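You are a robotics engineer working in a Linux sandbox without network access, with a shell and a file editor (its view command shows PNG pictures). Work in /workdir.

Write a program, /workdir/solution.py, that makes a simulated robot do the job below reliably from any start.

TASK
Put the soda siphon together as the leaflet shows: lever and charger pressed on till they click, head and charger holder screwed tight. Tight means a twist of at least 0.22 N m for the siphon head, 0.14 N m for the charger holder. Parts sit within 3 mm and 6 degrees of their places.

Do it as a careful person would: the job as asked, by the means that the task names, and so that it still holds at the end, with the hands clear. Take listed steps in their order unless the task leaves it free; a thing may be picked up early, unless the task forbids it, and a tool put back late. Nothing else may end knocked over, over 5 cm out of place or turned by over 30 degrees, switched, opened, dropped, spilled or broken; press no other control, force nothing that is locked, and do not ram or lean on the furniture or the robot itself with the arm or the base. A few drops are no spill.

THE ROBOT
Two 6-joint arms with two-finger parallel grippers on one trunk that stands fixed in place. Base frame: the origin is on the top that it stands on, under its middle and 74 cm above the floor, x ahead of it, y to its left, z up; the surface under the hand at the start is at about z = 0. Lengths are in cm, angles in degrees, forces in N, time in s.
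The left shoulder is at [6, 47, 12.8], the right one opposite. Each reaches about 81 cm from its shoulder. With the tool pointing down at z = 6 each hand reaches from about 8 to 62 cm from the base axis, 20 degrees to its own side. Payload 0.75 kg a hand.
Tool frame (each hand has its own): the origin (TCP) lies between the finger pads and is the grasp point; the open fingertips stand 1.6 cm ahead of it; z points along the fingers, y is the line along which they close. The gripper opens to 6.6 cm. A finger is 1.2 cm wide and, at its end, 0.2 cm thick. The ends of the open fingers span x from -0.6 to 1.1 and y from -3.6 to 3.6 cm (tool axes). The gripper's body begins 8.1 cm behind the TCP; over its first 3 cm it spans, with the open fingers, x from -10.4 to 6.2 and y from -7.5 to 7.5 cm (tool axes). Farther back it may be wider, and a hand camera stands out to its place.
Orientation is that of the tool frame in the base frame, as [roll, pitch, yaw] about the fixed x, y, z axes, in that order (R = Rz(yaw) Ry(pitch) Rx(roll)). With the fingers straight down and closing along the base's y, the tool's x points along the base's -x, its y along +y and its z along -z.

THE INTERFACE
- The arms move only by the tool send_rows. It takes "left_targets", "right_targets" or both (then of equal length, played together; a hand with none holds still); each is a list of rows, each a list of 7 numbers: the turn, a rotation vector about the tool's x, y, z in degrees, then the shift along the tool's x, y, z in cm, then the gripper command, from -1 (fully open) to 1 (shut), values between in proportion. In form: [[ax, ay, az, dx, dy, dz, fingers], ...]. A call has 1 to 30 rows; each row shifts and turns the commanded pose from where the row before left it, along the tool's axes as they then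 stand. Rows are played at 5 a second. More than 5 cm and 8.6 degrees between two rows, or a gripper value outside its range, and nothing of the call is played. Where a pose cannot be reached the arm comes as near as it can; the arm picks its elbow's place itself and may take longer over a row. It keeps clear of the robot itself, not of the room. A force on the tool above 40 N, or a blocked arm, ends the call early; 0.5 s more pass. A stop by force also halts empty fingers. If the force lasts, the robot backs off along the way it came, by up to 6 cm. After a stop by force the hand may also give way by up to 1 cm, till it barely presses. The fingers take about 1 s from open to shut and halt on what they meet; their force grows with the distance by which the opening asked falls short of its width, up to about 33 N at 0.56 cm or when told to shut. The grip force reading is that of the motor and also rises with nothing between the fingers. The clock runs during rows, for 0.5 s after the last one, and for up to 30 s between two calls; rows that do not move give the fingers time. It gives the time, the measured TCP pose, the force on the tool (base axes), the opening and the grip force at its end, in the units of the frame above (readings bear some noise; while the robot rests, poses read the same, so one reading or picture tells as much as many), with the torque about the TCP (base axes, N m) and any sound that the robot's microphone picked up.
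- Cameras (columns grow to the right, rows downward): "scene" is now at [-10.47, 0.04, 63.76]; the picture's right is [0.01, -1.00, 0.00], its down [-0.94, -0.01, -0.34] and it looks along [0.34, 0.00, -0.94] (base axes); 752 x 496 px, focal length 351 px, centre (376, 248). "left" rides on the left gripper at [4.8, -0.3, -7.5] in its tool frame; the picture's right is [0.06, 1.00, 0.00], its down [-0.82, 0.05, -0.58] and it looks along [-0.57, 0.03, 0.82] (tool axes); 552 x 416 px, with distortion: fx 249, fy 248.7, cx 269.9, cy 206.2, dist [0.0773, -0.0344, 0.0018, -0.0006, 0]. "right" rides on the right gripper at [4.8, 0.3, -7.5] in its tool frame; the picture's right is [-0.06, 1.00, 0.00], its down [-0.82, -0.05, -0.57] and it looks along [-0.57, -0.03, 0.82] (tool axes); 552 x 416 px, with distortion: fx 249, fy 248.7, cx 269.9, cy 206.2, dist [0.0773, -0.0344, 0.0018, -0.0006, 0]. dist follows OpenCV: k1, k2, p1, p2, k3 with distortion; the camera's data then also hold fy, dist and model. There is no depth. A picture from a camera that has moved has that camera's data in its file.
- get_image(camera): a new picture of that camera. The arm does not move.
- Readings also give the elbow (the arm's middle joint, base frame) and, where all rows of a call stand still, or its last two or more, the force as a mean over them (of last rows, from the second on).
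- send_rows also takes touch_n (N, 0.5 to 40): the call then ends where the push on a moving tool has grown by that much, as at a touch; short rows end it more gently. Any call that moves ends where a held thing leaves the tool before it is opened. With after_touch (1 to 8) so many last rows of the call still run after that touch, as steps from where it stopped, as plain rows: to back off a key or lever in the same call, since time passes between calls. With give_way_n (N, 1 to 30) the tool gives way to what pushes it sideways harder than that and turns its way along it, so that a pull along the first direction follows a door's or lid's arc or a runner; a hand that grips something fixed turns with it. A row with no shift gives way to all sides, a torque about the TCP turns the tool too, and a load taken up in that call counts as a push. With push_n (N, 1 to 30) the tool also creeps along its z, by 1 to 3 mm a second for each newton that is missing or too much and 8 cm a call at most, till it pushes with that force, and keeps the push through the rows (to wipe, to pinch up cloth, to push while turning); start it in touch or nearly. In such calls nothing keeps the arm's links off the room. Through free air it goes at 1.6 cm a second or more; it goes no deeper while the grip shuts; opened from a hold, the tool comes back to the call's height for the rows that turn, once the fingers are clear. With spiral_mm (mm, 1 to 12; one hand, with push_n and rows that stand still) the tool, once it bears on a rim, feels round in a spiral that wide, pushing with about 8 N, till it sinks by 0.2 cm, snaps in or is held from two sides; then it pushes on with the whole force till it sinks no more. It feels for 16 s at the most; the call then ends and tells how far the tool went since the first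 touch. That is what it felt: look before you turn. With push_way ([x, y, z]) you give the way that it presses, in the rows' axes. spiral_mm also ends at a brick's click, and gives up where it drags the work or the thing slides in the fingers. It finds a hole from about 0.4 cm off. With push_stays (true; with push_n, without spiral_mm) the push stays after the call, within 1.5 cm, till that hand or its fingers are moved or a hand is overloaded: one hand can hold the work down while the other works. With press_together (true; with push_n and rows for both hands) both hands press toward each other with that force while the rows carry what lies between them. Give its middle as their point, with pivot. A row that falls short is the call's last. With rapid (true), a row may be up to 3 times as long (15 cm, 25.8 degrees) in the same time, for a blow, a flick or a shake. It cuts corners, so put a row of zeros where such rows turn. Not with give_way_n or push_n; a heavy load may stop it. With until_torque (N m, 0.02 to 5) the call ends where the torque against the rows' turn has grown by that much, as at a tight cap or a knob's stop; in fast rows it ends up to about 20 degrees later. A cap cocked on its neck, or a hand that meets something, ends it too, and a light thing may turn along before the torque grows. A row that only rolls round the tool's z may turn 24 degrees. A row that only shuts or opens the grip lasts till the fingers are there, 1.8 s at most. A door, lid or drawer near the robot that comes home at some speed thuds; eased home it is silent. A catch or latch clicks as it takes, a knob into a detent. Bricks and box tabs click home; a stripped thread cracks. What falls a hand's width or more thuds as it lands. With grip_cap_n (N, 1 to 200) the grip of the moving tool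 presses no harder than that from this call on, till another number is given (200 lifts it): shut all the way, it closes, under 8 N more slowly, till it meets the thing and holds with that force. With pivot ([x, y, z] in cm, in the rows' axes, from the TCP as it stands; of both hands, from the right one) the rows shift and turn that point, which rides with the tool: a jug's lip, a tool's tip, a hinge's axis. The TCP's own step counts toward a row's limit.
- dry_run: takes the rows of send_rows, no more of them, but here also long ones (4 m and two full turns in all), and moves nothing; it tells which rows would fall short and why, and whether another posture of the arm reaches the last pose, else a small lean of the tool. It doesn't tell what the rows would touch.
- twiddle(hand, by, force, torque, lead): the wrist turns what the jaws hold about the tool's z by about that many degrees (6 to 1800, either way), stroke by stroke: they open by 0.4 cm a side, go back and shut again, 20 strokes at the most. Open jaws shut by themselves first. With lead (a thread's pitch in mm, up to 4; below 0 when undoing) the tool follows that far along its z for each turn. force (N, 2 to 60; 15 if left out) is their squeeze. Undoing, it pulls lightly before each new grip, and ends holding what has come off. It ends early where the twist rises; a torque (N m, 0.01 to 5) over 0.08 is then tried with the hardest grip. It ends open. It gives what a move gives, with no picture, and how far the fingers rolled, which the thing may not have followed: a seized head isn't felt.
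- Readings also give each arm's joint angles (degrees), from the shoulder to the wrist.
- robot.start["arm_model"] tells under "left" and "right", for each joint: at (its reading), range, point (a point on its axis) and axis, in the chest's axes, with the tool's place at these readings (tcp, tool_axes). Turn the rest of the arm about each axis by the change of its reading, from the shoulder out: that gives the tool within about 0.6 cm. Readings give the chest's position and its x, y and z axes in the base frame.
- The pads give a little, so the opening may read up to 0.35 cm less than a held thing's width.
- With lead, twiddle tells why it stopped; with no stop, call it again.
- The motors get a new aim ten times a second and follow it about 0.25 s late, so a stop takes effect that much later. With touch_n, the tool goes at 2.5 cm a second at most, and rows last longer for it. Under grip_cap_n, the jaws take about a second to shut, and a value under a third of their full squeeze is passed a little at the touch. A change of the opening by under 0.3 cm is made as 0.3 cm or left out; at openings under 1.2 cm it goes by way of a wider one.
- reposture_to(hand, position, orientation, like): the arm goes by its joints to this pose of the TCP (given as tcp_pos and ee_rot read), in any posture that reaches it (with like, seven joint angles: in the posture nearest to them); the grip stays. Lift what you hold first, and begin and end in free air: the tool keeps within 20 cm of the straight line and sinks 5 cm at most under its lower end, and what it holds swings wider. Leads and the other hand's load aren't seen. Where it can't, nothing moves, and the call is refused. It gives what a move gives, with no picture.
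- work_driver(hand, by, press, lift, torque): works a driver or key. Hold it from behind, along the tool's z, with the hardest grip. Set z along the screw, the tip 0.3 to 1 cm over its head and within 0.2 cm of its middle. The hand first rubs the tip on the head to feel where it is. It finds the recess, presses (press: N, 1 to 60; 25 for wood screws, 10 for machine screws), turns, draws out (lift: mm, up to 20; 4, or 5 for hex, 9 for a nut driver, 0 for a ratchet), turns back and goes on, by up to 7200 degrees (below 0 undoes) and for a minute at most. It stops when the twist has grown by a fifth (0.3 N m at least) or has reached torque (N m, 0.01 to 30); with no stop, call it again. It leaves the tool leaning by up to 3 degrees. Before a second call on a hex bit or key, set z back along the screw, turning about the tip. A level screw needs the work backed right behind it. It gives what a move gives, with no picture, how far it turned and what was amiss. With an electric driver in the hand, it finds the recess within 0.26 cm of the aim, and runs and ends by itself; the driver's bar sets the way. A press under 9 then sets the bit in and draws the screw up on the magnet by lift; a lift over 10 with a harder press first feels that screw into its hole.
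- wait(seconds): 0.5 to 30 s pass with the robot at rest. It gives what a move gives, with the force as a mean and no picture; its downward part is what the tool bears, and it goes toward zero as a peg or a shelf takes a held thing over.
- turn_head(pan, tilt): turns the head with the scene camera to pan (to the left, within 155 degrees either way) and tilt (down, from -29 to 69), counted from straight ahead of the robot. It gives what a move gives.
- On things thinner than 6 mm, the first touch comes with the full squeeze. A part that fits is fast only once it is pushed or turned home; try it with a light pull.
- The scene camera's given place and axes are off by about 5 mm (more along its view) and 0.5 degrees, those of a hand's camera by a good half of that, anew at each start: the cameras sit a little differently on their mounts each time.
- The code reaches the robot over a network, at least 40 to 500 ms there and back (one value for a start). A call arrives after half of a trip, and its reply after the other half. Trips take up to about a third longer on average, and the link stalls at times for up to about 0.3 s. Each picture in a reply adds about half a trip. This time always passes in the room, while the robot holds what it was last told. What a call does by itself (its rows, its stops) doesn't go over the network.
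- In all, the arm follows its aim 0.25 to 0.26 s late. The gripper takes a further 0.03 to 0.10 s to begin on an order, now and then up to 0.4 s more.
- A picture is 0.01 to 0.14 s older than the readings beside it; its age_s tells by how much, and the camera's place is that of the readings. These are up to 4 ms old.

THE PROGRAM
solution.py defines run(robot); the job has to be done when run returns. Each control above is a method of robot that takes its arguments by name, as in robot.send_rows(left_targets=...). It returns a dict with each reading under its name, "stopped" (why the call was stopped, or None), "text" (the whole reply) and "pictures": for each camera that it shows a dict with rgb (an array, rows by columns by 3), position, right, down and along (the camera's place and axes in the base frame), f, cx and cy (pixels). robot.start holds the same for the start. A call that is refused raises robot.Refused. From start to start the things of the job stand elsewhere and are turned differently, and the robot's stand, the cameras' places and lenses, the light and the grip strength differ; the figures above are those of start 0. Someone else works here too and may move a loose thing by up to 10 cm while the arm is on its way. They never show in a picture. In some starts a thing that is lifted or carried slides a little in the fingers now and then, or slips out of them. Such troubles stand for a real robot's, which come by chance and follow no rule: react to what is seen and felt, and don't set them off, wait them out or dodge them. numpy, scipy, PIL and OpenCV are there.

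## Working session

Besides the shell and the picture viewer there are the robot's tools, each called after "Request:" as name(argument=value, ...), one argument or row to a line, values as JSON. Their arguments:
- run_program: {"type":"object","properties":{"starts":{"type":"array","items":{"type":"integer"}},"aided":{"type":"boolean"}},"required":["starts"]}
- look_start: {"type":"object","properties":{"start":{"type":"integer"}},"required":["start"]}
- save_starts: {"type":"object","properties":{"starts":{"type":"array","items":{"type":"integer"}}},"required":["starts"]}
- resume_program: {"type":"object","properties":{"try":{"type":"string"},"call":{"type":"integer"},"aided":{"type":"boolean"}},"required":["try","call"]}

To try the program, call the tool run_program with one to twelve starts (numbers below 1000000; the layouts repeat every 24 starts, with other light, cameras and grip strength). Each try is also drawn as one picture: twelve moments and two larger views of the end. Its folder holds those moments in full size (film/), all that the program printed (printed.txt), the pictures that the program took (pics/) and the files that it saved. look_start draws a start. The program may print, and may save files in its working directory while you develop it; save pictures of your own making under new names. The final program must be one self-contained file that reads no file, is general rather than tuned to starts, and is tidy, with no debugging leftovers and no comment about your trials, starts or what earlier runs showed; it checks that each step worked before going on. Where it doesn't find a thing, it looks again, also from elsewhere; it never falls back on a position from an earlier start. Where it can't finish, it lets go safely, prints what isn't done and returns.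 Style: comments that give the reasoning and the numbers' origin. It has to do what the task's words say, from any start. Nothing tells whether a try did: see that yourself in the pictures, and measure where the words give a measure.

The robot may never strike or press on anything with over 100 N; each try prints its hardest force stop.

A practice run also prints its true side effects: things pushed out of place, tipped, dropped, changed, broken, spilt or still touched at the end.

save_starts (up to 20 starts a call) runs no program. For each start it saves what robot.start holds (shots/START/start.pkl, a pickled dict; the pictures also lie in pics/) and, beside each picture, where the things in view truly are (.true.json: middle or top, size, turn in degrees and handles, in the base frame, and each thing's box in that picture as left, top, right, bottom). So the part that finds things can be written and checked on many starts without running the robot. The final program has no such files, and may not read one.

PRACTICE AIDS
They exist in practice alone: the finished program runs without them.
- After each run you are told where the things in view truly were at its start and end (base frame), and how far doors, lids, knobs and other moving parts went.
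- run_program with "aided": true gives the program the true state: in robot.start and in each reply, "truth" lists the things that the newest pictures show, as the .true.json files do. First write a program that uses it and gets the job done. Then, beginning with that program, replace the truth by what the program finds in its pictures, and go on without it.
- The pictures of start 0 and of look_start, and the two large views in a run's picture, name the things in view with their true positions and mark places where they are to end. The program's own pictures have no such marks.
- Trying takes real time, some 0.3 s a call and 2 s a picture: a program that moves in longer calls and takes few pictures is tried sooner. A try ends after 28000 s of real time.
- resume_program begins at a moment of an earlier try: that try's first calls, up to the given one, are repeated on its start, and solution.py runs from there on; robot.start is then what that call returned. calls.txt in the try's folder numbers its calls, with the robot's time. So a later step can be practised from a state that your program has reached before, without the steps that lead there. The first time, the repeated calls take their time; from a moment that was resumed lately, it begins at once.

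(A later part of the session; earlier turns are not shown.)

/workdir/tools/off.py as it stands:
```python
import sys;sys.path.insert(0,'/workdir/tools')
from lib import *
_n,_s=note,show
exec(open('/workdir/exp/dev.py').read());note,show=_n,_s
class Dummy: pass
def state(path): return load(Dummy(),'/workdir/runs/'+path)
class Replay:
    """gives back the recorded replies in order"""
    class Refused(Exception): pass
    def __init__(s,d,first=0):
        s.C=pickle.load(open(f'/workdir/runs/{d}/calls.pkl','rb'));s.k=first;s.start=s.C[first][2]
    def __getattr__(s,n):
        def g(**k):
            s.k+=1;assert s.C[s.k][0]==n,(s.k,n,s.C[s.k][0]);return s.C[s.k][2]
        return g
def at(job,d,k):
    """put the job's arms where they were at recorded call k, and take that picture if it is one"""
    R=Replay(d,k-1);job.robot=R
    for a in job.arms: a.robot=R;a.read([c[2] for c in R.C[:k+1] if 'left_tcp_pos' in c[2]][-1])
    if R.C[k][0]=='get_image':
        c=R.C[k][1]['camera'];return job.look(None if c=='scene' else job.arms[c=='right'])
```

```bash
cd /workdir; cat tools/t_flank2.py; cat tools/build.sh; cat exp/dev.py; cat exp/m10.py; cat tools/lg.sh
```

```text
import sys;sys.path.insert(0,'/workdir/tools')
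from off import *
d=sys.argv[1];job=state(d+'/'+sys.argv[2]);ims=[]
foot=job.things['bottle'][:3,3]*(1,1,0);print(foot)
for k in map(int,sys.argv[3:]):
    v=at(job,d,k);im=v.rgb[...,::-1].copy()
    side, across = unit(np.cross(Z, foot - v.eye)), np.linspace(-5.5, 5.5, 111)
    P = foot + across[:, None, None] * side + np.linspace(2, 10, 17)[:, None] * Z
    a=v.amount('teal',v.project(P));print(k,''.join('#' if t>.5 else '.' for t in np.percentile(a,75,axis=1)))
    for u,t in zip(v.project(P)[::2].reshape(-1,2),a[::2].ravel()): cv2.circle(im,tuple(u.astype(int)),1,(0,255,0) if t>.5 else (0,0,255),-1)
    ims.append(im)
cv2.imwrite('/workdir/view/p.png',np.hstack(ims))
#!/bin/bash
# usage: build.sh [extra files]
cd /workdir; cat src/*.py "$@" > solution.py; python3 -m py_compile solution.py && wc -l solution.py


import pickle, os, traceback
np.set_printoptions(precision=2, suppress=True, linewidth=200)
LOG, SHOWN, REC = [], [], []


def note(*a):
    with open("log.txt", "a") as f:
        f.write(f"{len(REC[0].calls) + REC[0].base - 1 if REC else 0:3d} " + " ".join(f"{x:.2f}" if isinstance(x, float) else str(x) for x in a) + "\n")


def show(view, name, T, things=(), wanted=True, sz=200):
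    if not wanted: return
    shape = SHAPES[name]
    held, view.held = view.held, [h for h in view.held if h[0] is not shape]
    P, u, n, l, p = view.outline(shape, T, things)
    view.held = held
    H, W = view.rgb.shape[:2]
    w = u if len(u) > 5 and name != "bottle" else view.project(apply(T, shape.mid[shape.mid[:, 2] > shape.mid[:, 2].max() - 3]))
    lo, hi = np.clip(w.min(0), 0, [W, H]), np.clip(w.max(0), 0, [W, H])
    c, k = (lo + hi) / 2, sz / ((hi - lo).max() * 1.3 + 30)
    A = np.array([[k, 0, sz / 2 - k * c[0]], [0, k, sz / 2 - k * c[1]]])
    im = cv2.warpAffine(view.rgb[..., ::-1], A, (sz, sz), flags=cv2.INTER_CUBIC)
    if len(u):
        off, sure = view.edges(u, n, p, 1.5)
        for q, g in zip(u @ A[:, :2].T + A[:, 2], sure * ramp(abs(off), 1.6, .6)):
            cv2.circle(im, tuple((q * 16).astype(int)), 12, (0, 255, 0) if g > .4 else (255, 0, 255), -1, cv2.LINE_AA, 4)
    label = f"{len(REC[0].calls) + REC[0].base - 1 if REC else 0} {name}"
    cv2.putText(im, label, (3, 13), 0, 0.45, (0, 0, 0), 3); cv2.putText(im, label, (3, 13), 0, 0.45, (0, 255, 255), 1)
    SHOWN.append((int(label.split()[0]), cv2.imencode('.jpg', im)[1]))


class Rec:
    def __init__(s, robot):
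        s._r = robot; s.start = robot.start; s.Refused = robot.Refused; s.calls = [0]; s.base = 0; REC[:] = [s]
        s.f = open('stream.pkl', 'wb'); pickle.dump(('start', {}, robot.start), s.f)

    def __getattr__(s, n):
        f = getattr(s._r, n)
        def g(**k):
            r = f(**k); s.calls.append(0); pickle.dump((n, k, r), s.f)
            odd = [l for l in r.get("text", "").split("\n") if l and not l.startswith(("time", "left", "right", "chest", "head pan", "picture"))]
            if odd and n != "get_image":
                note("TEXT", odd, [k for k in r if not k.startswith(("time", "left", "right", "chest", "head pan", "picture", "text", "stopped"))])
            return r
        return g

    def dump(s):
        s.f.close()
        with open('stream.pkl', 'rb') as f:
            pickle.dump([pickle.load(f) for _ in s.calls], open('calls.pkl', 'wb'))
        os.remove('stream.pkl')
        pickle.dump(SHOWN, open('shown.pkl', 'wb'))


def save(job, tag):
    n = len(REC[0].calls) + REC[0].base - 1
    note("SAVE", tag)
    state = {k: v for k, v in job.__dict__.items() if k not in ("robot", "arms")}
    state = {k: ("ARM", v.hand) if isinstance(v, Arm) else v for k, v in state.items()}
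    pickle.dump((n, state, [{k: tuple(v) if isinstance(v, Grip) else [a.load[1]] * bool(v) if k == "glimpses" and a.load else [] if k == "glimpses" else v for k, v in a.__dict__.items() if k not in ("robot", "other")} for a in job.arms]), open(f"state_{tag}.pkl", "wb"))


def load(robot, path, call=None):
    n, state, arms = pickle.load(open(path, "rb"))
    job = Job.__new__(Job)
    job.robot, job.arms = robot, tuple(Arm.__new__(Arm) for _ in arms)
    for a, d, o in zip(job.arms, arms, job.arms[::-1]):
        d['mount'] = d.get('true_mount', d['mount'])
        a.__dict__.update({'readings': 1, 'snags': np.zeros((0, 6)), 'glimpses': [d['load'][1]] if d['load'] else [], **d}, robot=robot, other=o)
        a.grasp = a.grasp and Grip(*a.grasp)
    for a in job.arms: a.sounds = state.get("sounds", [])
    job.__dict__.update({k: job.arms[v[1] == "right"] if isinstance(v, tuple) and len(v) == 2 and isinstance(v[0], str) and v[0] == "ARM" else v for k, v in state.items()})
    if job.table.dtype == bool: job.table = table_under(pickle.load(open(os.path.dirname(path) + "/state_11_0.pkl", "rb"))[1]["things"])
    robot.base = call or n
    if call:
        for a in job.arms:
            a.read(robot.start)
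            a.aim, a.readings = a.felt_aim(), 1
    return job


main = run


def run(robot):
    robot = Rec(robot)
    try:
        main(robot)
    except Exception:
        note(traceback.format_exc())
        print(traceback.format_exc()[-400:])
    finally:
        robot.dump()


def main(robot):
    job = load(robot, "/workdir/runs/043_startNNN/state_11_0.pkl")

    def insert(arm, name, goal):
        side = unit(arm.tool[:3, 1] * (1, 1, 0)); axes = np.array([np.cross(side, Z), side])

        def measure(tag):
            view = job.look(arm)
            frame = view.tool @ pose((PAD_X, 0, TIP - arm.grasp.depth))
            T, share = fit(SHAPES[name], view.tool @ arm.load[1], [view], (0.1, 0.07, 0.1, 2, 3, 1), frame=frame)
            view.held = [(SHAPES[name], T)]
            B, s2 = fit(SHAPES["bottle"], job.things["bottle"], [view], (0.3, 0.3, 0.02, .01, .01, .01))
            P = view.tool @ arm.load[1]
            note("MEAS", tag, "tube", share, axes @ (T - P)[:3, 3], (T - P)[2, 3], "bottle", s2, axes @ (B - job.things["bottle"])[:3, 3],
                 "model", axes @ (P - goal)[:3, 3], (P - goal)[2, 3], "seen", axes @ (T - B)[:3, 3], arm.bearing(-Z))
            show(view, name, T); show(view, "bottle", B)
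        measure("top")
        arm.slide(pose(6.1 * Z) @ goal @ inv(arm.load[1]))
        measure("1.5")
        arm.approach(pose(4.85 * Z) @ goal @ inv(arm.load[1]), -Z, 0.3, point=arm.load[1][:3, 3])
        measure("0.25")
        for k in range(2):
            arm.creep(pose(3.7 * Z) @ goal @ inv(arm.load[1]), -Z, point=arm.load[1][:3, 3], step=0.15, force=1.0)
            measure("landed")
            arm.slide(pose(6.1 * Z) @ goal @ inv(arm.load[1]))
            measure("up")
            arm.approach(pose(4.85 * Z) @ goal @ inv(arm.load[1]), -Z, 0.3, point=arm.load[1][:3, 3])
            measure("0.25")
        raise SystemError
    job.insert = insert
    job.place("neck tube")
#!/bin/bash
# lg.sh run first last [all]
f=/workdir/runs/$1/log.txt
if [ -n "$4" ]; then p="stops so far.*stops so far..$\|   review\|SAVE"; else p="   creep\|   twist\|   review\|SAVE\|TEXT"; fi
grep -v "^      \[" $f | awk -v a=${2:-0} -v b=${3:-99999} '$1>=a && $1<=b' | grep -v "$p" | sed 's/  */ /g; s/\[ /[/g; s/ \]/]/g; s/\b0\.\([0-9]\)/.\1/g' | cut -c1-170
```

```bash
cd /workdir; tools/lg.sh 049_start201 0 99999 | head -60; grep -n SAVE runs/049_start201/log.txt | head -20
```

```text
 28 mount .95 [.2 -.22 -.04 -0. 0. .18]
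 53 mount .94 [-.04 -.06 .36 0. -0. .01]
 54 find bottle .72 [19.38 24.1 -.01] [-0. -0. 1.]
 54 find block .94 [-.01 -21.23 -.05] [0. -0. 1.]
 54 find dip tube .75 [-.03 -21.25 .51] [0. 0. 1.]
 54 find head .85 [6.26 23.13 -.05] [0. -0. 1.]
 54 find holder .83 [12.45 2.8 1.27] [-.25 -.97 -0.]
 54 find charger .66 [.07 13.86 .86] [.59 -.81 -0.]
 54 find lever .81 [-4.05 29.53 -.06] [0. -0. 1.]
 54 find neck tube .87 [-13.07 -20.58 -.03] [0. -0. 1.]
 54 find gasket .92 [8.56 -22.2 -.07] [-0. 0. 1.]
 54 sighted bottle .72 [-.02 .01 .01 0. -0. 0.]
 54 sighted block .98 [-.05 -.03 .08 0. 0. -.03]
 54 sighted dip tube .74 [-.02 -.02 .07 -0. 0. -0.]
 54 sighted head .86 [-.06 .02 .05 0. 0. .01]
 54 sighted holder .83 [-.07 -.03 .03 0. -0. -.04]
 54 sighted charger .66 [-.08 -0. .02 0. 0. .05]
 54 sighted lever .81 [-.07 .02 .06 -0. 0. .01]
 54 sighted neck tube .86 [-.08 -.03 .08 0. 0. 0.]
 54 sighted gasket .91 [-.06 -.03 .03 0. -0. -0.]
 55 STEP place neck tube 109.80
 55 outlook 
 55 move bottle 38.81 [7.2 -8.4 0.]
 55 take bottle 1.04 left [60.73 -31.52 126.98 -2.66 70.07 1.02] [-.26 -0. -.97] (0, 0, 10.2)
 57 sighted bottle .70 [.01 -.03 -.04 0. 0. -0.]
 59 sighted bottle .64 [-.01 0. .03 0. 0. 0.]
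 59 sighted bottle .67 [0. 0. -.01 0. 0. 0.]
 79 grip bottle 6.16 32.20
 80 lane 35
102 sighted bottle .75 [-.02 -.03 -.02 -0. 0. 0.]
104 take neck tube 3.02 right [125.23 -.84 114.68 .99 67.14 49.65] [0. -0. -1.] (0, 0, 4.7)
107 sighted neck tube .88 [.01 .02 .02 0. 0. 0.]
109 sighted neck tube .85 [-.02 .01 .02 0. 0. 0.]
109 sighted neck tube .89 [0. -.01 .01 0. 0. 0.]
114 grip neck tube 2.55 22.00
116 in hand neck tube .85 .85 .84 [.01 .01 -.06 -.03 -.82 -.01] [0. 0. -.01 -0. -.08 -.01]
118 in hand neck tube .81 .74 .74 [0. 0. 0. -.01 .06 -.01] [0. 0. -.01 -.01 -.03 -.03]
118 vantages [[2.5, 5.0, -2.5], [.0, -2.5, .0]] [279.78 288.7]
120 in hand neck tube .84 .84 .84 [-0. -0. 0. .02 -.01 0.] [0. -0. -.01 .03 -.11 -.01]
122 in hand neck tube .83 .80 .80 [0. -0. -0. .02 -.03 0.] [.01 -0. -.02 .03 -.15 -.01]
123 sighted bottle .78 [-.01 .02 .06 0. 0. 0.]
133 lowered neck tube [0. 0.] 3.43 [.02 .04] [.11 .1 .17]
134 in hand neck tube .77 .61 .63 [0. -0. .01 .01 .05 0.] [.19 .05 -.09 -.58 1.75 .02]
137 lowered neck tube [0. 0.] .98 [-.02 .03] [-.25 .16 .1]
141 seated neck tube .92 [0. -.01 .05 .01 -.08 0.]
143 STEP place dip tube 309.10
143 take dip tube 1.48 right [105.04 -23.38 115.73 -1.01 81.22 14.48] [-.13 -0. -.99] (0, 0, 14.7)
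145 sighted dip tube .72 [.02 0. .02 0. 0. -0.]
147 sighted dip tube .74 [0. .01 .01 -0. 0. -0.]
147 sighted dip tube .75 [-0. -.02 .03 0. 0. -0.]
153 grip dip tube .88 22.80
155 in hand dip tube .85 .85 .85 [-.12 .15 -.03 -.58 -.18 .08] [.01 0. -.09 .01 -.07 -.01]
157 in hand dip tube .79 .69 .69 [-0. -.01 0. .01 -0. -0.] [.01 -.01 -.11 .02 -.09 -0.]
157 vantages [[2.5, 2.5, -2.5], [2.5, -2.5, -2.5]] [130.87 132.99]
159 in hand dip tube .80 .77 .76 [-0. -.01 -0. .04 0. -0.] [.01 -.02 -.16 .04 -.14 -0.]
161 in hand dip tube .81 .83 .82 [0. -.02 -0. .07 0. -.01] [.03 -.03 -.2 .11 -.14 -.01]
162 sighted neck tube .88 [0. -0. -.03 0. -0. -0.]
172 lowered dip tube [0. 0.] 12.54 [-.06 -.06] [-.16 0. .26]
173 in hand dip tube .75 .62 .58 [-0. -.03 -.01 .08 -.02 -.01] [1.23 .05 .29 -.24 5. .07]
176 lowered dip tube [0. 0.] .19 [-.1 .01] [-.22 -.01 -.06]
30: 55 SAVE 11_0
125:143 SAVE 10_0
163:182 SAVE 9_0
196:217 SAVE 8_0
```

```bash
cd /workdir; grep -n "STEP\|SETBACK\|SAVE" runs/049_start205/log.txt | tail -22; grep -n "STEP\|SETBACK\|SAVE" runs/049_start207/log.txt | tail -16;  grep -n "STEP\|SETBACK\|SAVE\|flank" runs/049_start203/log.txt | tail -32
```

```text
155:170 SAVE 8_0
156:170 STEP place head 341.10
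209:212 SAVE 7_0
210:212 STEP screw head 419.40
304:339 SAVE 6_0
305:339 STEP place lever 704.70
337:383 SAVE 5_0
338:383 STEP press lever 785.10
362:411 SAVE 4_0
363:411 STEP place charger 840.70
398:463 SAVE 3_0
399:463 STEP press charger 949.80
420:483 SETBACK the charger is not on its seat
427:497 SAVE 4_1
428:497 STEP press charger 1013.90
446:514 SETBACK the charger is not on its seat
453:528 SAVE 4_2
454:528 STEP press charger 1079.00
473:549 SAVE 2_0
474:549 STEP place holder 1120.60
509:593 SAVE 1_0
510:593 STEP screw holder 1197.10
323:358 STEP place lever 805.90
358:404 SAVE 5_0
359:404 STEP press lever 887.80
383:432 SAVE 4_0
384:432 STEP place charger 942.70
410:467 SAVE 4_1
411:467 STEP place charger 1017.00
449:519 SAVE 3_0
450:519 STEP press charger 1120.80
470:538 SETBACK the charger is not on its seat
477:552 SAVE 4_1
478:552 STEP press charger 1190.10
494:570 SAVE 2_0
495:570 STEP place holder 1229.60
527:611 SAVE 1_0
528:611 STEP screw holder 1313.40
181:202 SAVE 9_1
182:202 STEP place gasket 479.80
215:238 SAVE 8_0
216:238 STEP place head 548.20
267:278 SAVE 7_0
268:278 STEP screw head 641.60
270:281 flank 59 [-2.8  3. ]
271:283 flank 59 [-2.8  3. ]
356:401 SAVE 6_0
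357:401 STEP place lever 959.90
395:453 SAVE 5_0
396:453 STEP press lever 1067.50
398:457 flank 58 [-2.7  3. ]
399:459 flank 59 [-2.8  3. ]
420:482 SAVE 4_0
421:482 STEP place charger 1134.10
450:521 SAVE 3_0
451:521 STEP press charger 1220.80
472:544 SAVE 2_0
473:544 STEP place holder 1267.20
507:590 SAVE 1_0
508:590 STEP screw holder 1372.60
510:593 flank 58 [-2.8  2.9]
511:595 flank 61 [-2.8  3.7]
519:603 SETBACK the bottle is not where it was
526:672 SAVE 1_1
527:672 STEP screw holder 1596.00
529:675 flank 58 [-2.9  2.8]
530:677 flank 61 [-3.   3.6]
538:686 SETBACK the bottle is not where it was
543:700 SAVE 1_2
544:700 STEP screw holder 1681.20
```

```bash
cd /workdir; cat src/j_cell.py
```

```text
# ---------------------------------------------------------------- the workplace

# Where the left hand looks from at the start (the right one mirrors it): x, y, z, azimuth, tilt, roll. The poses turn
# every joint, for the calibration, and their pictures cover the table on that side.
SURVEY = ((17, 9, 23, 60, 0, 0), (-6, 24, 23, 0, 0, 0), (8, 24, 25, -15, 35, 0), (12, 28, 24, 0, 0, 0),
          (19, 9, 23, -40, 0, 0), (15, 15, 24, -110, 30, -60), (-6, 20, 23, -90, 0, 0), (9, 20, 24, -135, 0, 0),
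          (0, 24, 25, -110, 40, 120), (16, 13, 26, -60, 45, 180), (22, 30, 24, 175, 0, 0), (22, 26, 24, -90, 0, 0))
TALLEST = 16.5   # of the loose parts: the dip tube in its block
SURE = 0.3       # a part counts as seen when this share of its outline lies on edges; the right pose gives 0.5 to 0.9


def table_under(things):
    """Spots that are surely on the table: well inside the hull of all that stands on it, the robot included. Colour
    would not tell, as a floor may look like wood."""
    feet = np.concatenate([apply(T, HULL[name]) for name, T in things.items()])
    sides = ConvexHull(np.r_[feet[feet[:, 2] < 3, :2], hoop(10.4) + (6, 47), hoop(10.4) + (6, -47), hoop(5)]).equations
    spots = GRID[::2, ::2].reshape(-1, 3)
    return spots[(spots[:, :2] @ sides[:, :2].T + sides[:, 2]).max(1) < -2]


class Cell:
    """The two arms, the cameras, and what is known of the things on the table."""

    def __init__(self, robot):
        self.robot, self.sounds = robot, []
        self.arms = left, right = Arm(robot, "left", self.sounds), Arm(robot, "right", self.sounds)
        left.other, right.other = right, left
        self.things, self.table, self.wood, self.head_error = {}, None, {}, np.zeros(6)
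        self.fitted, self.fast = [], set()   # the parts that are on the bottle, and those of them made fast
        self.missing = {}                    # things to look for, each with its last pose if it has one
        self.steadying = None                # the arm that holds the bottle still
        self.arranged, self.attempts = False, 0

    def free_arms(self):
        return [arm for arm in self.arms if not arm.load and arm is not self.steadying]

    def look(self, arm=None):
        """A new view from this arm's camera, or from the head's."""
        camera = arm.hand if arm else "scene"
        view = View(self.robot.get_image(camera=camera)["pictures"][camera], self.arms, arm)
        view.wood = self.wood.get(camera)
        view.camera = view.camera if arm else nudge(view.given, self.head_error)
        return view

    def park(self, arm, **options):
        side = SIDE[arm.hand]
        q = arm.joints(pose((27, 44 * side, 29), aimed(-20 * side, 0)), 1)
        if abs(q - arm.q).max() > 5:
            arm.travel(q, self.things, **options)

    def get_clear(self, arm, way, far):
        """Straight along way by about far, or as much as brings the hand and what it holds into the clear."""
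        lengths = np.arange(1.0, 17)
        q = arm.joints(pose(lengths[:, None] * way) @ arm.tool)
        room = np.where(((q > LOW) & (q < HIGH)).all(1), arm.clearance(np.nan_to_num(q), self.things), -99).clip(max=1.4)
        open_ = np.logical_and.accumulate(room > np.maximum.accumulate(room) - 0.5)   # not past anything else
        arm.slide(pose(lengths[(room - 0.05 * abs(lengths - far))[open_].argmax()] * way) @ arm.tool, pace=0.9)

    def let_go(self):
        """Free the hand that holds the bottle still."""
        arm, self.steadying = self.steadying, None
        if arm:
            arm.grip(OPEN)
            self.get_clear(arm, -arm.tool[:3, 2], 6)
            self.park(arm)

    def tour(self, arm):
        side, views, arm.opening = SIDE[arm.hand], [], OPEN
        for x, y, z, azimuth, tilt, roll in SURVEY:
            q = arm.joints(pose((x, side * y, z), aimed(side * azimuth, tilt, side * roll)), 1)
            if in_range(q) and arm.clearance(q[None], self.things, floor=TALLEST)[0] > 2:
                arm.travel(q, self.things, floor=TALLEST)
                views.append(self.look(arm))
        self.park(arm, floor=TALLEST)
        return views

    def survey(self):
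        """Look the table over with all three cameras, calibrate them, and find the things."""
        self.robot.turn_head(pan=0, tilt=69)
        scene = self.look()
        scene.wood = self.wood["scene"] = np.median(scene.table_colours(), 0)
        self.things["leaflet"], share = find_leaflet(scene)
        self.park(self.arms[1], floor=TALLEST)
        views = []
        for arm in self.arms:
            own = self.tour(arm)
            self.wood[arm.hand] = np.median(np.concatenate([view.table_colours() for view in own]), 0)
            for view in own:
                view.wood = self.wood[arm.hand]
            arm.mount = true_mount(own)
            views += own
        views.append(self.look())
        calibration = Calibration(self.arms, views)
        for name in MARKS:
            self.relocate(name, views)
        calibration.ground(self.things)
        self.head_error = calibration.head
        self.things["leaflet"], share = find_leaflet(views[-1])
        for name in MARKS:
            if not (name in self.things and self.sighted(name, views) or self.relocate(name, views)):
                self.missing[name] = self.things.pop(name, None)
        self.table = table_under(self.things)

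    def mark(self, name):
        """The part by which a thing is recognised: the bottle's neck is hidden by whatever has been put on it."""
        return (["bottle"] + self.fitted)[:5][-1] if name == "bottle" else name

    def update(self, name, T):
        """Take note of a part's pose. The bottle and the parts on it move as one."""
        siphon = ["bottle"] + self.fitted
        if name in siphon and name in self.things:
            old = self.things[name]
            step = pose(T[:3, 3] * (1, 1, 0), rot(gap(old, T)[5] * Z)) @ pose(-old[:3, 3] * (1, 1, 0))
            self.things.update({part: step @ self.things[part] for part in siphon})
        self.things[name] = T
        for part in self.fitted:
            self.things.setdefault(part, seat_of(part, self.things))

    def sighted(self, name, views, shift=0.4):
        """Whether the thing is seen about where it is thought to be; if so, its pose is made more exact."""
        part = self.mark(name)
        T, share = on_table(part, self.things[part], views, self.things, shift)
        note("sighted", part, share, gap(self.things[part], T))
        show(views[-1], part, T, list(without(self.things, part).items()), len(views) < 5)
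        if share > SURE:
            self.update(part, T)
        return share > SURE

    def confirm(self, name, views, shift=0.4):
        if not self.sighted(name, views, shift):
            self.missing[name] = self.things[name]
            raise Setback(f"the {name} is not where it was")

    def seated(self, name, last, views):
        """Whether the part, last known at that pose, is seen to rest on its seat; if so, it counts as put on."""
        step, seat = STEPS[name], seat_of(name, self.things)
        seat = pose(seat[:3, 3], rot(heading(last[:3, 0]) * Z)) if name == "head" else seat
        T, share = fit(SHAPES[name], pose(0.6 * step.rest * (name != "neck tube") * Z) @ seat, nearest(name, seat, views),
                       (0.12, 0.12, 0.25, 2, 2, 0.01 if name in ROUND else 5), list(without(self.things, name).items()))
        off, least = gap(seat, T), SURE
        if name == "neck tube":   # the bottle's bare mouth looks much like its flange, so it has to fit better than that
            least = max(least, on_table("mouth", self.things["bottle"], views, {}, 0.2)[1] + 0.1)
        note("seated", name, share, off)
        show(views[-1], name, T, list(without(self.things, name).items()))
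        if share > least and off[2] < step.most and norm(off[3:5]) < 10:
            self.things[name] = nudge(seat, off * (0, 0, 1, 0, 0, 1))
            self.fitted.append(name)
        return name in self.fitted

    def lose(self, name):
        self.fitted.remove(name)
        self.missing[name] = self.things[name]

    def relocate(self, name, views):
        """Search the whole of these views for a thing on the table. Look-alikes reach a share of 0.3."""
        T, share = find(name, views, self.things)
        note("find", name, share, T is not None and T[:3, 3], T is not None and T[:3, 2])
        if share > 0.4:
            self.update(name, T)
        return share > 0.4

    def turned(self, head, views):
        """The head's pose at the turn that fits best. Its dome is round and fits at any, so all have to be tried."""
        others = without(self.things, *list(STEPS)[3:])
        fits = [on_table("head", head @ turn(yaw * Z), views, others, 0.2) for yaw in range(0, 360, 15)]
        note("turned", np.array([share for T, share in fits]))
        return fits[np.argmax([share + 0.05 * (k == 0) for k, (T, share) in enumerate(fits)])][0]

    def retrace(self, views):
        """Search these views for the bottle's flank. Half of that mirrors the table, so half the share will do."""
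        loose, old = without(self.things, "bottle", *self.fitted, *self.missing), self.things.get("bottle", pose())
        for T in search("bottle", RESTS["bottle"][0], views, loose)[:2]:
            T, share = on_table("flank", T, views, loose, 0.8)
            note("retrace", share, gap(old, T)[:3])
            if share > SURE / 2:
                self.update("bottle", nudge(old, gap(old, T) * (1, 1, 0, 0, 0, 0)))
                self.arranged &= norm(gap(old, T)[:2]) < 1
                if "head" in self.fitted:
                    self.update("head", self.turned(self.things["head"], views))
                return True
        return False

    def by_seat(self, name):
        """Whether this missing part is the next to go on, and was last known close to its seat."""
        last, due = self.missing[name], [name] == list(STEPS)[len(self.fitted):][:1]
        return due and last is not None and "bottle" in self.things and norm((last - self.things["bottle"])[:2, 3]) < 7

    def recognise(self, name, views):
        """Whether the missing thing is somewhere in these views."""
        top = self.mark(name)
        if top != name:
            if not self.retrace(views):
                return False
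            if not self.sighted(name, views) and top not in self.fast and len(self.missing) == 1:
                self.lose(top)   # the bottle is there, but not what was put on it last
            return True
        if self.by_seat(name) and self.retrace(views):   # it may be on its seat after all, and the bottle have shifted
            last = pose(seat_of(name, self.things)[:3, 3] + 0.5 * Z, rot(heading(self.missing[name][:3, 0]) * Z))
            if self.seated(name, self.turned(last, views) if name == "head" else last, views):
                return True
        return self.relocate(name, views)

    def look_round(self, spot):
        """Views of this spot from three sides."""
        arm = min(self.free_arms(), key=lambda arm: norm(spot - shoulder(arm.hand)))
        views, arm.opening = [], OPEN
        azimuth, tilt, far = np.mgrid[0:360:20, 0:41:20, 23:33:9].reshape(3, -1)
        tools = pose(spot, aimed(azimuth, tilt)) @ pose(2.5 * X - far[:, None] * Z)
        starts, costs = postures(arm, tools[:, None], self.things, 2, floor=TALLEST)
        for third in np.split(np.arange(len(tools)), 3):
            k = third[(costs + tilt / 20 + far / 10)[third].argmin()]
            if costs[k] < np.inf:
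                arm.travel(starts[k], self.things, floor=TALLEST)
                views.append(self.look(arm))
        self.park(arm, floor=TALLEST)
        return views

    def seek(self, name):
        """Look for a thing: first round its last place, then over the whole table."""
        last, views = self.missing[name], []
        for everywhere in (False, True):
            if everywhere or not self.free_arms():
                self.let_go()
            if everywhere:
                views += [view for arm in self.free_arms() for view in self.tour(arm)]
            elif last is not None:
                views += self.look_round(last[:3, 3] * (1, 1, 0) + 8 * Z * (name == "bottle" or self.by_seat(name)))
            views.append(self.look())
            if self.recognise(name, views):
                del self.missing[name]
                self.arranged &= name != "bottle"
                return
        raise Setback(f"the {name} is nowhere to be seen")

    def review(self):
        """See from the head's camera whether all things are still in their places, and look for those that are not."""
        view = self.look()
        for name in without(self.things, "leaflet", *self.fitted, *["bottle"] * bool(self.steadying)):
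            part = self.mark(name)
            T, others = self.things[part], list(without(self.things, part).items())
            if view.outline(SHAPES[part], T, others)[3].sum() > 35:
                share = fit(SHAPES[part], T, [view], (0.25, 0.25, 0.1, 0.01, 0.01, 2), others)[1]
                note("   review", part, share)
                if share < 0.4 * SURE:
                    self.missing[name] = self.things[name]
        for name in MARKS:
            if name in self.missing:
                self.seek(name)

    def free_spots(self, name, least=1.5):
        """Spots of the table where the part would have at least this much room round it, and how much that is."""
        spots, others = self.table, without(self.things, name, *self.fitted)
        room = distance(STAND + [s for thing in others.items() for s in placed(*thing)], spots + 0.7 * Z)
        room -= norm(apply(RESTS[name][0], HULL[name])[:, :2], axis=1).max()
        return spots[room > least], room[room > least]
```

```bash
cd /workdir; tools/lg.sh 049_start201 217 400 all | head -70; tools/lg.sh 049_start205 463 549 all | grep "push\|grip\|short\|SETB\|seated"
```

```text
217 STEP place head 425.60
217 outlook 
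217 move bottle 24.66 [19.2 14.4 0.]
217 take bottle 1.01 left [91.65 26.08 60.87 -6.72 79.15 17.24] [-.26 0. -.97] (0, 0, 10.2)
220 sighted gasket .86 [-.03 .07 -.09 0. 0. -0.]
222 sighted gasket .82 [.02 -.1 -.06 0. 0. -0.]
222 sighted gasket .91 [-.02 .08 .05 0. 0. -0.]
224 creep [.3 -1.06 -3.88] .00 [-.24 .07 .14] -.47
225 creep [.27 -.95 -3.74] .01 [-.05 .06 .13] .08
226 creep [.23 -.91 -3.39] .00 [-.31 .08 .11] -.78
227 creep [.26 -.81 -3.23] .00 [-.17 .08 .14] -.44
228 creep [.23 -.68 -2.96] .00 [-.06 .06 .13] .38
229 creep [.21 -.78 -2.6] .00 [-.22 .04 .16] .52
230 creep [.21 -.75 -2.43] .00 [-.25 .06 .17] -.55
231 creep [.1 -.67 -1.89] .00 [-.67 .06 .05] -.21
232 creep [.06 -.61 -1.53] .00 [-.91 .05 .02] -.41
233 creep [.06 -.35 -1.3] .00 [-.87 .03 .02] .04
234 creep [.03 -.27 -1.18] .03 [-.85 .04 0.] -.25
235 creep [.02 -.08 -1.12] .10 [-.41 .05 .02] -.33
236 creep [.02 .02 -1.05] .18 [-.07 .04 .04] .24
237 creep [-0. -.07 -.61] .00 [-.23 .01 .04] .54
238 creep [.01 -.06 -.46] .02 [-.13 -.03 -.1] .52
239 creep [.02 -.06 -.29] .03 [-.04 -.04 -.08] .68
240 creep [.03 -.04 -.1] .01 [-.03 -.03 -.02] .44
241 creep [-0. -.06 .05] .00 [-.07 -.03 -.04] .33
242 grip bottle 5.98 32.90
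243 lane 28
246 creep [-.1 .31 -2.3] .20 [1.09 .53 -.08] 12.47
246 SETBACK the bottle does not come down to the table
247 lane 9
250 creep [-.09 .27 -2.43] .16 [1.55 .36 .04] 13.56
250 SETBACK the bottle does not come down to the table
251 lane 6
254 creep [-.03 .3 -2.45] .16 [1.52 .39 .01] 13.49
254 SETBACK the bottle does not come down to the table
255 lane 4
258 creep [-.04 .46 -2.45] .14 [1.69 .29 .08] 13.54
258 SETBACK the bottle does not come down to the table
259 lane 4
262 creep [-.01 .56 -2.41] .16 [2.18 .1 -.3] 13.21
262 SETBACK the bottle does not come down to the table
263 lane 4
266 creep [-.04 .35 -2.35] .16 [1.56 .01 -.17] 11.60
266 SETBACK the bottle does not come down to the table
267 lane 4
270 creep [-.04 .38 -2.3] .15 [1.43 -.08 .07] 11.34
270 SETBACK the bottle does not come down to the table
271 lane 4
274 creep [.03 .3 -2.24] .15 [1.42 .17 -.19] 11.45
470 short .02 [13.03 1.5 23.82] [11.22 4.37 14.3]
471 grip charger 1.64 33.00
472 push 6 11.16 [2.1, -10.4, 19.1] [13.06 1.53 23.77] []
473 push 8 12.90 [4.3, -16.7, 22.4] [13.15 1.56 23.56] []
474 push 10 16.27 [2.5, -16.5, 25.7] [13.15 1.6 23.55] []
475 push 12 17.70 [2.9, -13.0, 26.0] [13.16 1.63 23.51] []
476 push 14 18.27 [-.1, -2.7, 19.5] [13.2 1.67 23.44] []
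477 push 16 20.45 [1.3, -11.3, 30.8] [13.21 1.67 23.43] []
478 push 18 20.05 [1.4, -7.5, 27.5] [13.22 1.67 23.41] []
479 push 20 23.06 [2.5, -13.1, 32.3] [13.23 1.67 23.35] []
480 push 22 19.85 [-.7, 3.7, 20.5] [13.23 1.68 23.15] []
481 push 24 23.14 [2.3, -7.8, 30.2] [13.25 1.67 22.83] []
482 push 26 23.94 [1.6, -9.2, 32.3] [13.27 1.66 22.57] []
483 push 28 24.33 [.4, -1.9, 27.9] [13.32 1.63 22.] []
483 SETBACK the charger is not on its seat
497 seated charger .80 [.02 -.01 .45 -3. 3.71 -0.]
504 short -.02 [13.09 1.47 23.76] [11.23 4.4 14.28]
505 grip charger 1.64 32.60
506 push 6 7.93 [-1.4, 14.4, 2.1] [13.09 1.51 23.76] []
507 push 9 11.84 [-.2, 3.4, 13.5] [13.09 1.5 23.75] []
508 push 12 13.75 [-1.6, 10.3, 10.0] [13.09 1.51 23.75] []
509 push 15 16.52 [-1.7, 7.5, 16.0] [13.09 1.52 23.74] []
510 push 18 20.89 [1.1, -7.0, 27.3] [13.13 1.53 23.71] []
511 push 21 21.64 [.5, -6.8, 28.8] [13.14 1.57 23.62] []
512 push 24 23.31 [1.9, -8.4, 33.2] [13.15 1.56 23.5] []
513 push 27 23.90 [.5, -4.9, 30.7] [13.19 1.56 23.25] []
514 push 30 22.87 [.8, -7.2, 31.2] [13.24 1.5 22.46] []
514 SETBACK the charger is not on its seat
528 seated charger .79 [-.01 -.01 .36 -1.92 4.35 0.]
536 short .02 [13.03 1.43 23.79] [11.2 4.38 14.28]
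537 grip charger 1.62 32.80
538 push 6 7.28 [-2.6, 15.9, 1.8] [12.97 1.38 23.66] []
539 push 10 12.35 [-.7, 7.0, 11.7] [12.98 1.37 23.65] []
540 push 14 15.21 [.2, -.7, 22.2] [12.98 1.36 23.65] []
541 push 18 19.52 [-2.3, 12.4, 14.8] [12.98 1.36 23.64] []
542 push 22 20.19 [.4, -4.0, 28.2] [13. 1.38 23.57] []
543 push 26 23.88 [-1.3, 7.8, 21.6] [13.04 1.35 23.14] ['snap']
```

```bash
cd /workdir; cat src/i_grasp.py; sed -n 1,136p src/b_shape.py | grep -n "charger\|holder" 
```

```text
# ---------------------------------------------------------------- steps and grasps

# The leaflet's steps in their order: the part that each one goes on, and its seat in that part's frame. Then, as
# heights above the seat: where the two first meet, where the part is let go, and the most at which it counts as put on.
# Last, by how much it may be off the middle and still go in.
Step = namedtuple("Step", "base seat entry rest most play")
STEPS = {
    "neck tube": Step("bottle", (0, 0, 10.8), 4.6, 0.95, 1.1, 0.15),
    "dip tube": Step("neck tube", (0, 0, -8.95), 13.75, 0.15, 0.55, 0.25),
    "gasket": Step("dip tube", (0, 0, 13.95), 1.35, 0.2, 0.75, 0.08),
    "head": Step("gasket", (0, 0, -1.6), 2.4, 0.72, 1.05, 0.12),
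    "lever": Step("head", (0, 0, 4.63), 0.87, 0.15, 0.5, 0.08),
    "charger": Step("head", (SOCKET, 0, 3.6), 1.25, 0.6, 0.95, 0.1),
    "holder": Step("charger", (0, 0, 0.25), 6.25, 0.7, 1.4, 0.12),
}
ORDER = ["table", "block", "bottle", *STEPS]

# Where the pads take each part and along which line they close (in its frame; None: any line across its axis), how
# far the tips reach past that point, the lowest they may go, the width there, and the squeeze (N). The tubes and the
# gasket are light and may give, so they are held gently. All are held as deep as they allow, since they may slide.
Grip = namedtuple("Grip", "point across depth floor width force")
GRIPS = {
    "bottle": Grip((0, 0, 10.2), None, 1.2, 0, 6.1, 200),
    "neck tube": Grip((0, 0, 4.7), None, 0.8, 0, 2.8, 25),
    "dip tube": Grip((0, 0, 14.7), None, 0.8, 13.95, 0.96, 20),
    "gasket": Grip((0, 0, 0.45), None, 0.5, 0, 2.68, 8),
    "head": Grip((0, 0, 1.5), None, 0.9, 0, 4.1, 200),
    "lever": Grip((0, 0, 0.8), X, 0.8, 0, 1.57, 200),
    "charger": Grip((0, 0, 3.5), None, 0.8, 0, 1.76, 200),
    "holder": Grip((0, 0, 4.6), None, 0.9, 0, 2.68, 200),
}
# To bring a part out of a tight spot, it may also be taken by its stem, its handle or an end.
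SPARE = {
    "neck tube": [Grip((0, 0, 2.3), None, 0.7, 0, 2, 15)],
    "head": [Grip((0, 0, 5.1), across, 0.4, 4.6, 0.8, 200) for across in (X, Y)],
    "lever": [Grip((0, y, 1.79 - 0.29 * y), X, 0.5, 0, 1.38, 200) for y in (2.3, 3.8)],
    "charger": [GRIPS["charger"]._replace(point=(0, 0, z)) for z in (2.6, 5.4)],
    "holder": [GRIPS["holder"]._replace(point=(0, 0, z)) for z in (1.5, 5.8)],
}
SLACK = 1.2   # the fingers come to a part this much wider than it is; it is found to within 0.2


def halts(name):
    """How far back along the fingers the hand waits on its way to a part: twice for a good view, then to go on with
    care. The bottle is known by its mouth, which stands well above the grip."""
    return np.array([5.5, 2.2, 0.9]) + 3.5 * (name == "bottle")


def holds(arm, width):
    """Whether the fingers are shut on something of this width; the pads give a little."""
    return abs(arm.width - width + 0.12) < 0.4


def spins(T, step=15):
    return T[..., None, :, :] @ pose(R=spin(Z, np.arange(0.0, 360, step)))


def seat_of(name, things):
    return things[STEPS[name].base] @ pose(STEPS[name].seat)


def on_seat(name, things):
    """Where the part may go, and from how high it comes down. Only the lever has a right way round."""
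    return spins(seat_of(name, things), 360 if name == "lever" else 15), STEPS[name].entry + 2.5


def fouled(name, grip, loads):
    """Whether, with the part at these poses in the tool's frame, some of it stands out to where the fingers pass."""
    x, y, z = np.moveaxis(apply(loads, SHAPES[name].mid[::3]), -1, 0)
    (half, thick), beyond = finger_section(z), abs(y) - grip.width / 2
    return ((z < TIP) & (abs(x - PAD_X) < half + 0.1) & (beyond > 0.15) & (beyond < SLACK / 2 + thick)).any(-1)


def grasps(name, T, grip, askew=(0,), phase=0):
    """Tool poses that take the part at T, at all tilts, and a cost for each. The fingers close level and square to the
    part, or off both by the angles in askew. Each phase gives angles between those of the others."""
    across = np.cross(Z, T[:3, 2]) if grip.across is None else T[:3, :3] @ grip.across
    ways = np.arange(0.382 * phase % 1 * 15, 360, 15) if norm(across) < 0.2 else heading(across) + np.array([90, -90])
    tilts = np.arange(0.618 * phase % 1 * 7.5 - 60, 61, 7.5)
    azimuth, tilt, skew, slant = np.reshape(np.meshgrid(ways, tilts, askew, askew), (4, -1))
    point, floor = apply(T, np.array(grip.point)), T[2, 3] + grip.floor if T[2, 2] > 0.7 else 0
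    dip = 0.5 * abs(np.sin(np.radians(tilt))) + (grip.width + SLACK) / 2 * abs(np.sin(np.radians(slant)))
    depth = np.minimum(grip.depth, (point[2] - floor - 0.13 - dip) / np.cos(np.radians(tilt)))   # for the lowest corner
    tools = pose(point, spin(Z, azimuth + skew) @ spin(X, slant) @ aimed(0, tilt))
    tools = tools @ pose((depth - TIP)[:, None] * Z - PAD_X * X)
    variants = len(askew) ** 2   # the pads square a part that they take askew, so the square grasp speaks for those
    keep = (depth > 0.08) & ~np.repeat(fouled(name, grip, inv(tools[::variants]) @ T), variants)
    return tools[keep], ((tilt / 30) ** 2 + (abs(skew) + abs(slant)) / 15)[keep]


def liking(name, loads):
    """For putting a part on: a cost for the tool's lean against its axis (positive: camera underneath). Charger and
    holder lie, so they are taken crosswise, with the camera above once they are upright."""
    lean = np.degrees(np.arctan2(-loads[:, 0, 2], -loads[:, 2, 2]))
    cost = (wrap(lean + 70 * (name in ("charger", "holder"))) / (15 if name in ("lever", "neck tube") else 25)) ** 2
    if name in ("neck tube", "dip tube", "charger", "holder"):
        cost += 6 * (abs(lean + 33) < 18)   # the camera would look along the part, and not see its end
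    return cost + 6 * (name == "dip tube") * (abs(lean - 3) > 9)   # its end would be behind its flange or out of the picture


def squared(name, grip, load):
    """The part's pose in the tool's frame once the pads have centred and squared it. A round part's turn about its own
    axis is all one, so its y is taken along the fingers' closing."""
    if name in ROUND:
        load = load @ turn((heading(load[1, :3]) - 90) * Z)
    across = load[:3, :3] @ (unit(load[1, :3] * (1, 1, 0)) if grip.across is None else grip.across)
    point = apply(load, np.array(grip.point))
    return pose(point * (1, 0, 1), rot(np.degrees(np.cross(across, Y)) * np.sign(across[1]))) @ pose(-point) @ load


def postures(arm, ways, things, least=0.25, **options):
    """For each way (a few tool poses on a straight line): the joint angles at its start and a cost, which is
    infinite unless all of it is in reach and free. Cheap means: much room, and the joints far from their ends."""
    starts, costs = np.zeros((len(ways), 6)), np.full(len(ways), np.inf)
    for bend in (1, -1):
        q = arm.joints(ways, bend)
        k = np.nonzero(in_range(q).all(1) & (np.ptp(q, axis=1).max(1) < 60))[0]
        if len(k):
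            q = q[k]
            batches = np.array_split(q.reshape(-1, 6), len(k) // 50 + 1)
            room = np.concatenate([arm.clearance(batch, things, **options) for batch in batches]).reshape(len(k), -1).min(1)
            strain = (2 * ramp(q[..., 2], 58, 28) + 2 * ramp(abs(q[..., 4]), 45, 18) + ramp(q[..., 4], 105, 120)
                      + abs(q[..., 3]) / 150 + ramp(abs(q[..., 5]), 120, 170))
            snagged = 4 * ramp(norm(q[:, -1:] - arm.snags, axis=2), 30, 5).sum(1)
            cost = 1 / np.clip(room, 0.05, 3) + strain.max(1) + 0.5 * (bend < 0) + snagged
            better = (room > least) & (cost < costs[k])
            starts[k[better]], costs[k[better]] = q[better, 0], cost[better]
    return starts, costs


def from_behind(tools, back):
    return tools[:, None] @ pose(np.outer((-back, -back / 2, 0), Z))


def from_above(tools, high, low=0.0):
    return pose(np.outer((high, (high + low) / 2, low), Z)) @ tools[:, None]


def without(things, *names):
    return {name: T for name, T in things.items() if name not in names}


def best_apart(points, merit, count, apart):
    """The best of the points, no two of them closer than apart."""
    chosen = []
    for point in points[np.argsort(-merit)]:
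        if len(chosen) < count and all(norm(point - other) > apart for other in chosen):
            chosen.append(point)
    return chosen
130:    "charger": Shape(lathe([(0, 0), (0.42, 0), (0.42, 1.02), (0.89, 2.02), (0.89, 6.08), (0.65, 6.37), (0, 6.5)],
132:    "holder": Shape(lathe([(0, 6), (1, 6), (1, 0), (1.31, 0), (1.35, 6.45), (1.14, 7), (0, 7)],
```

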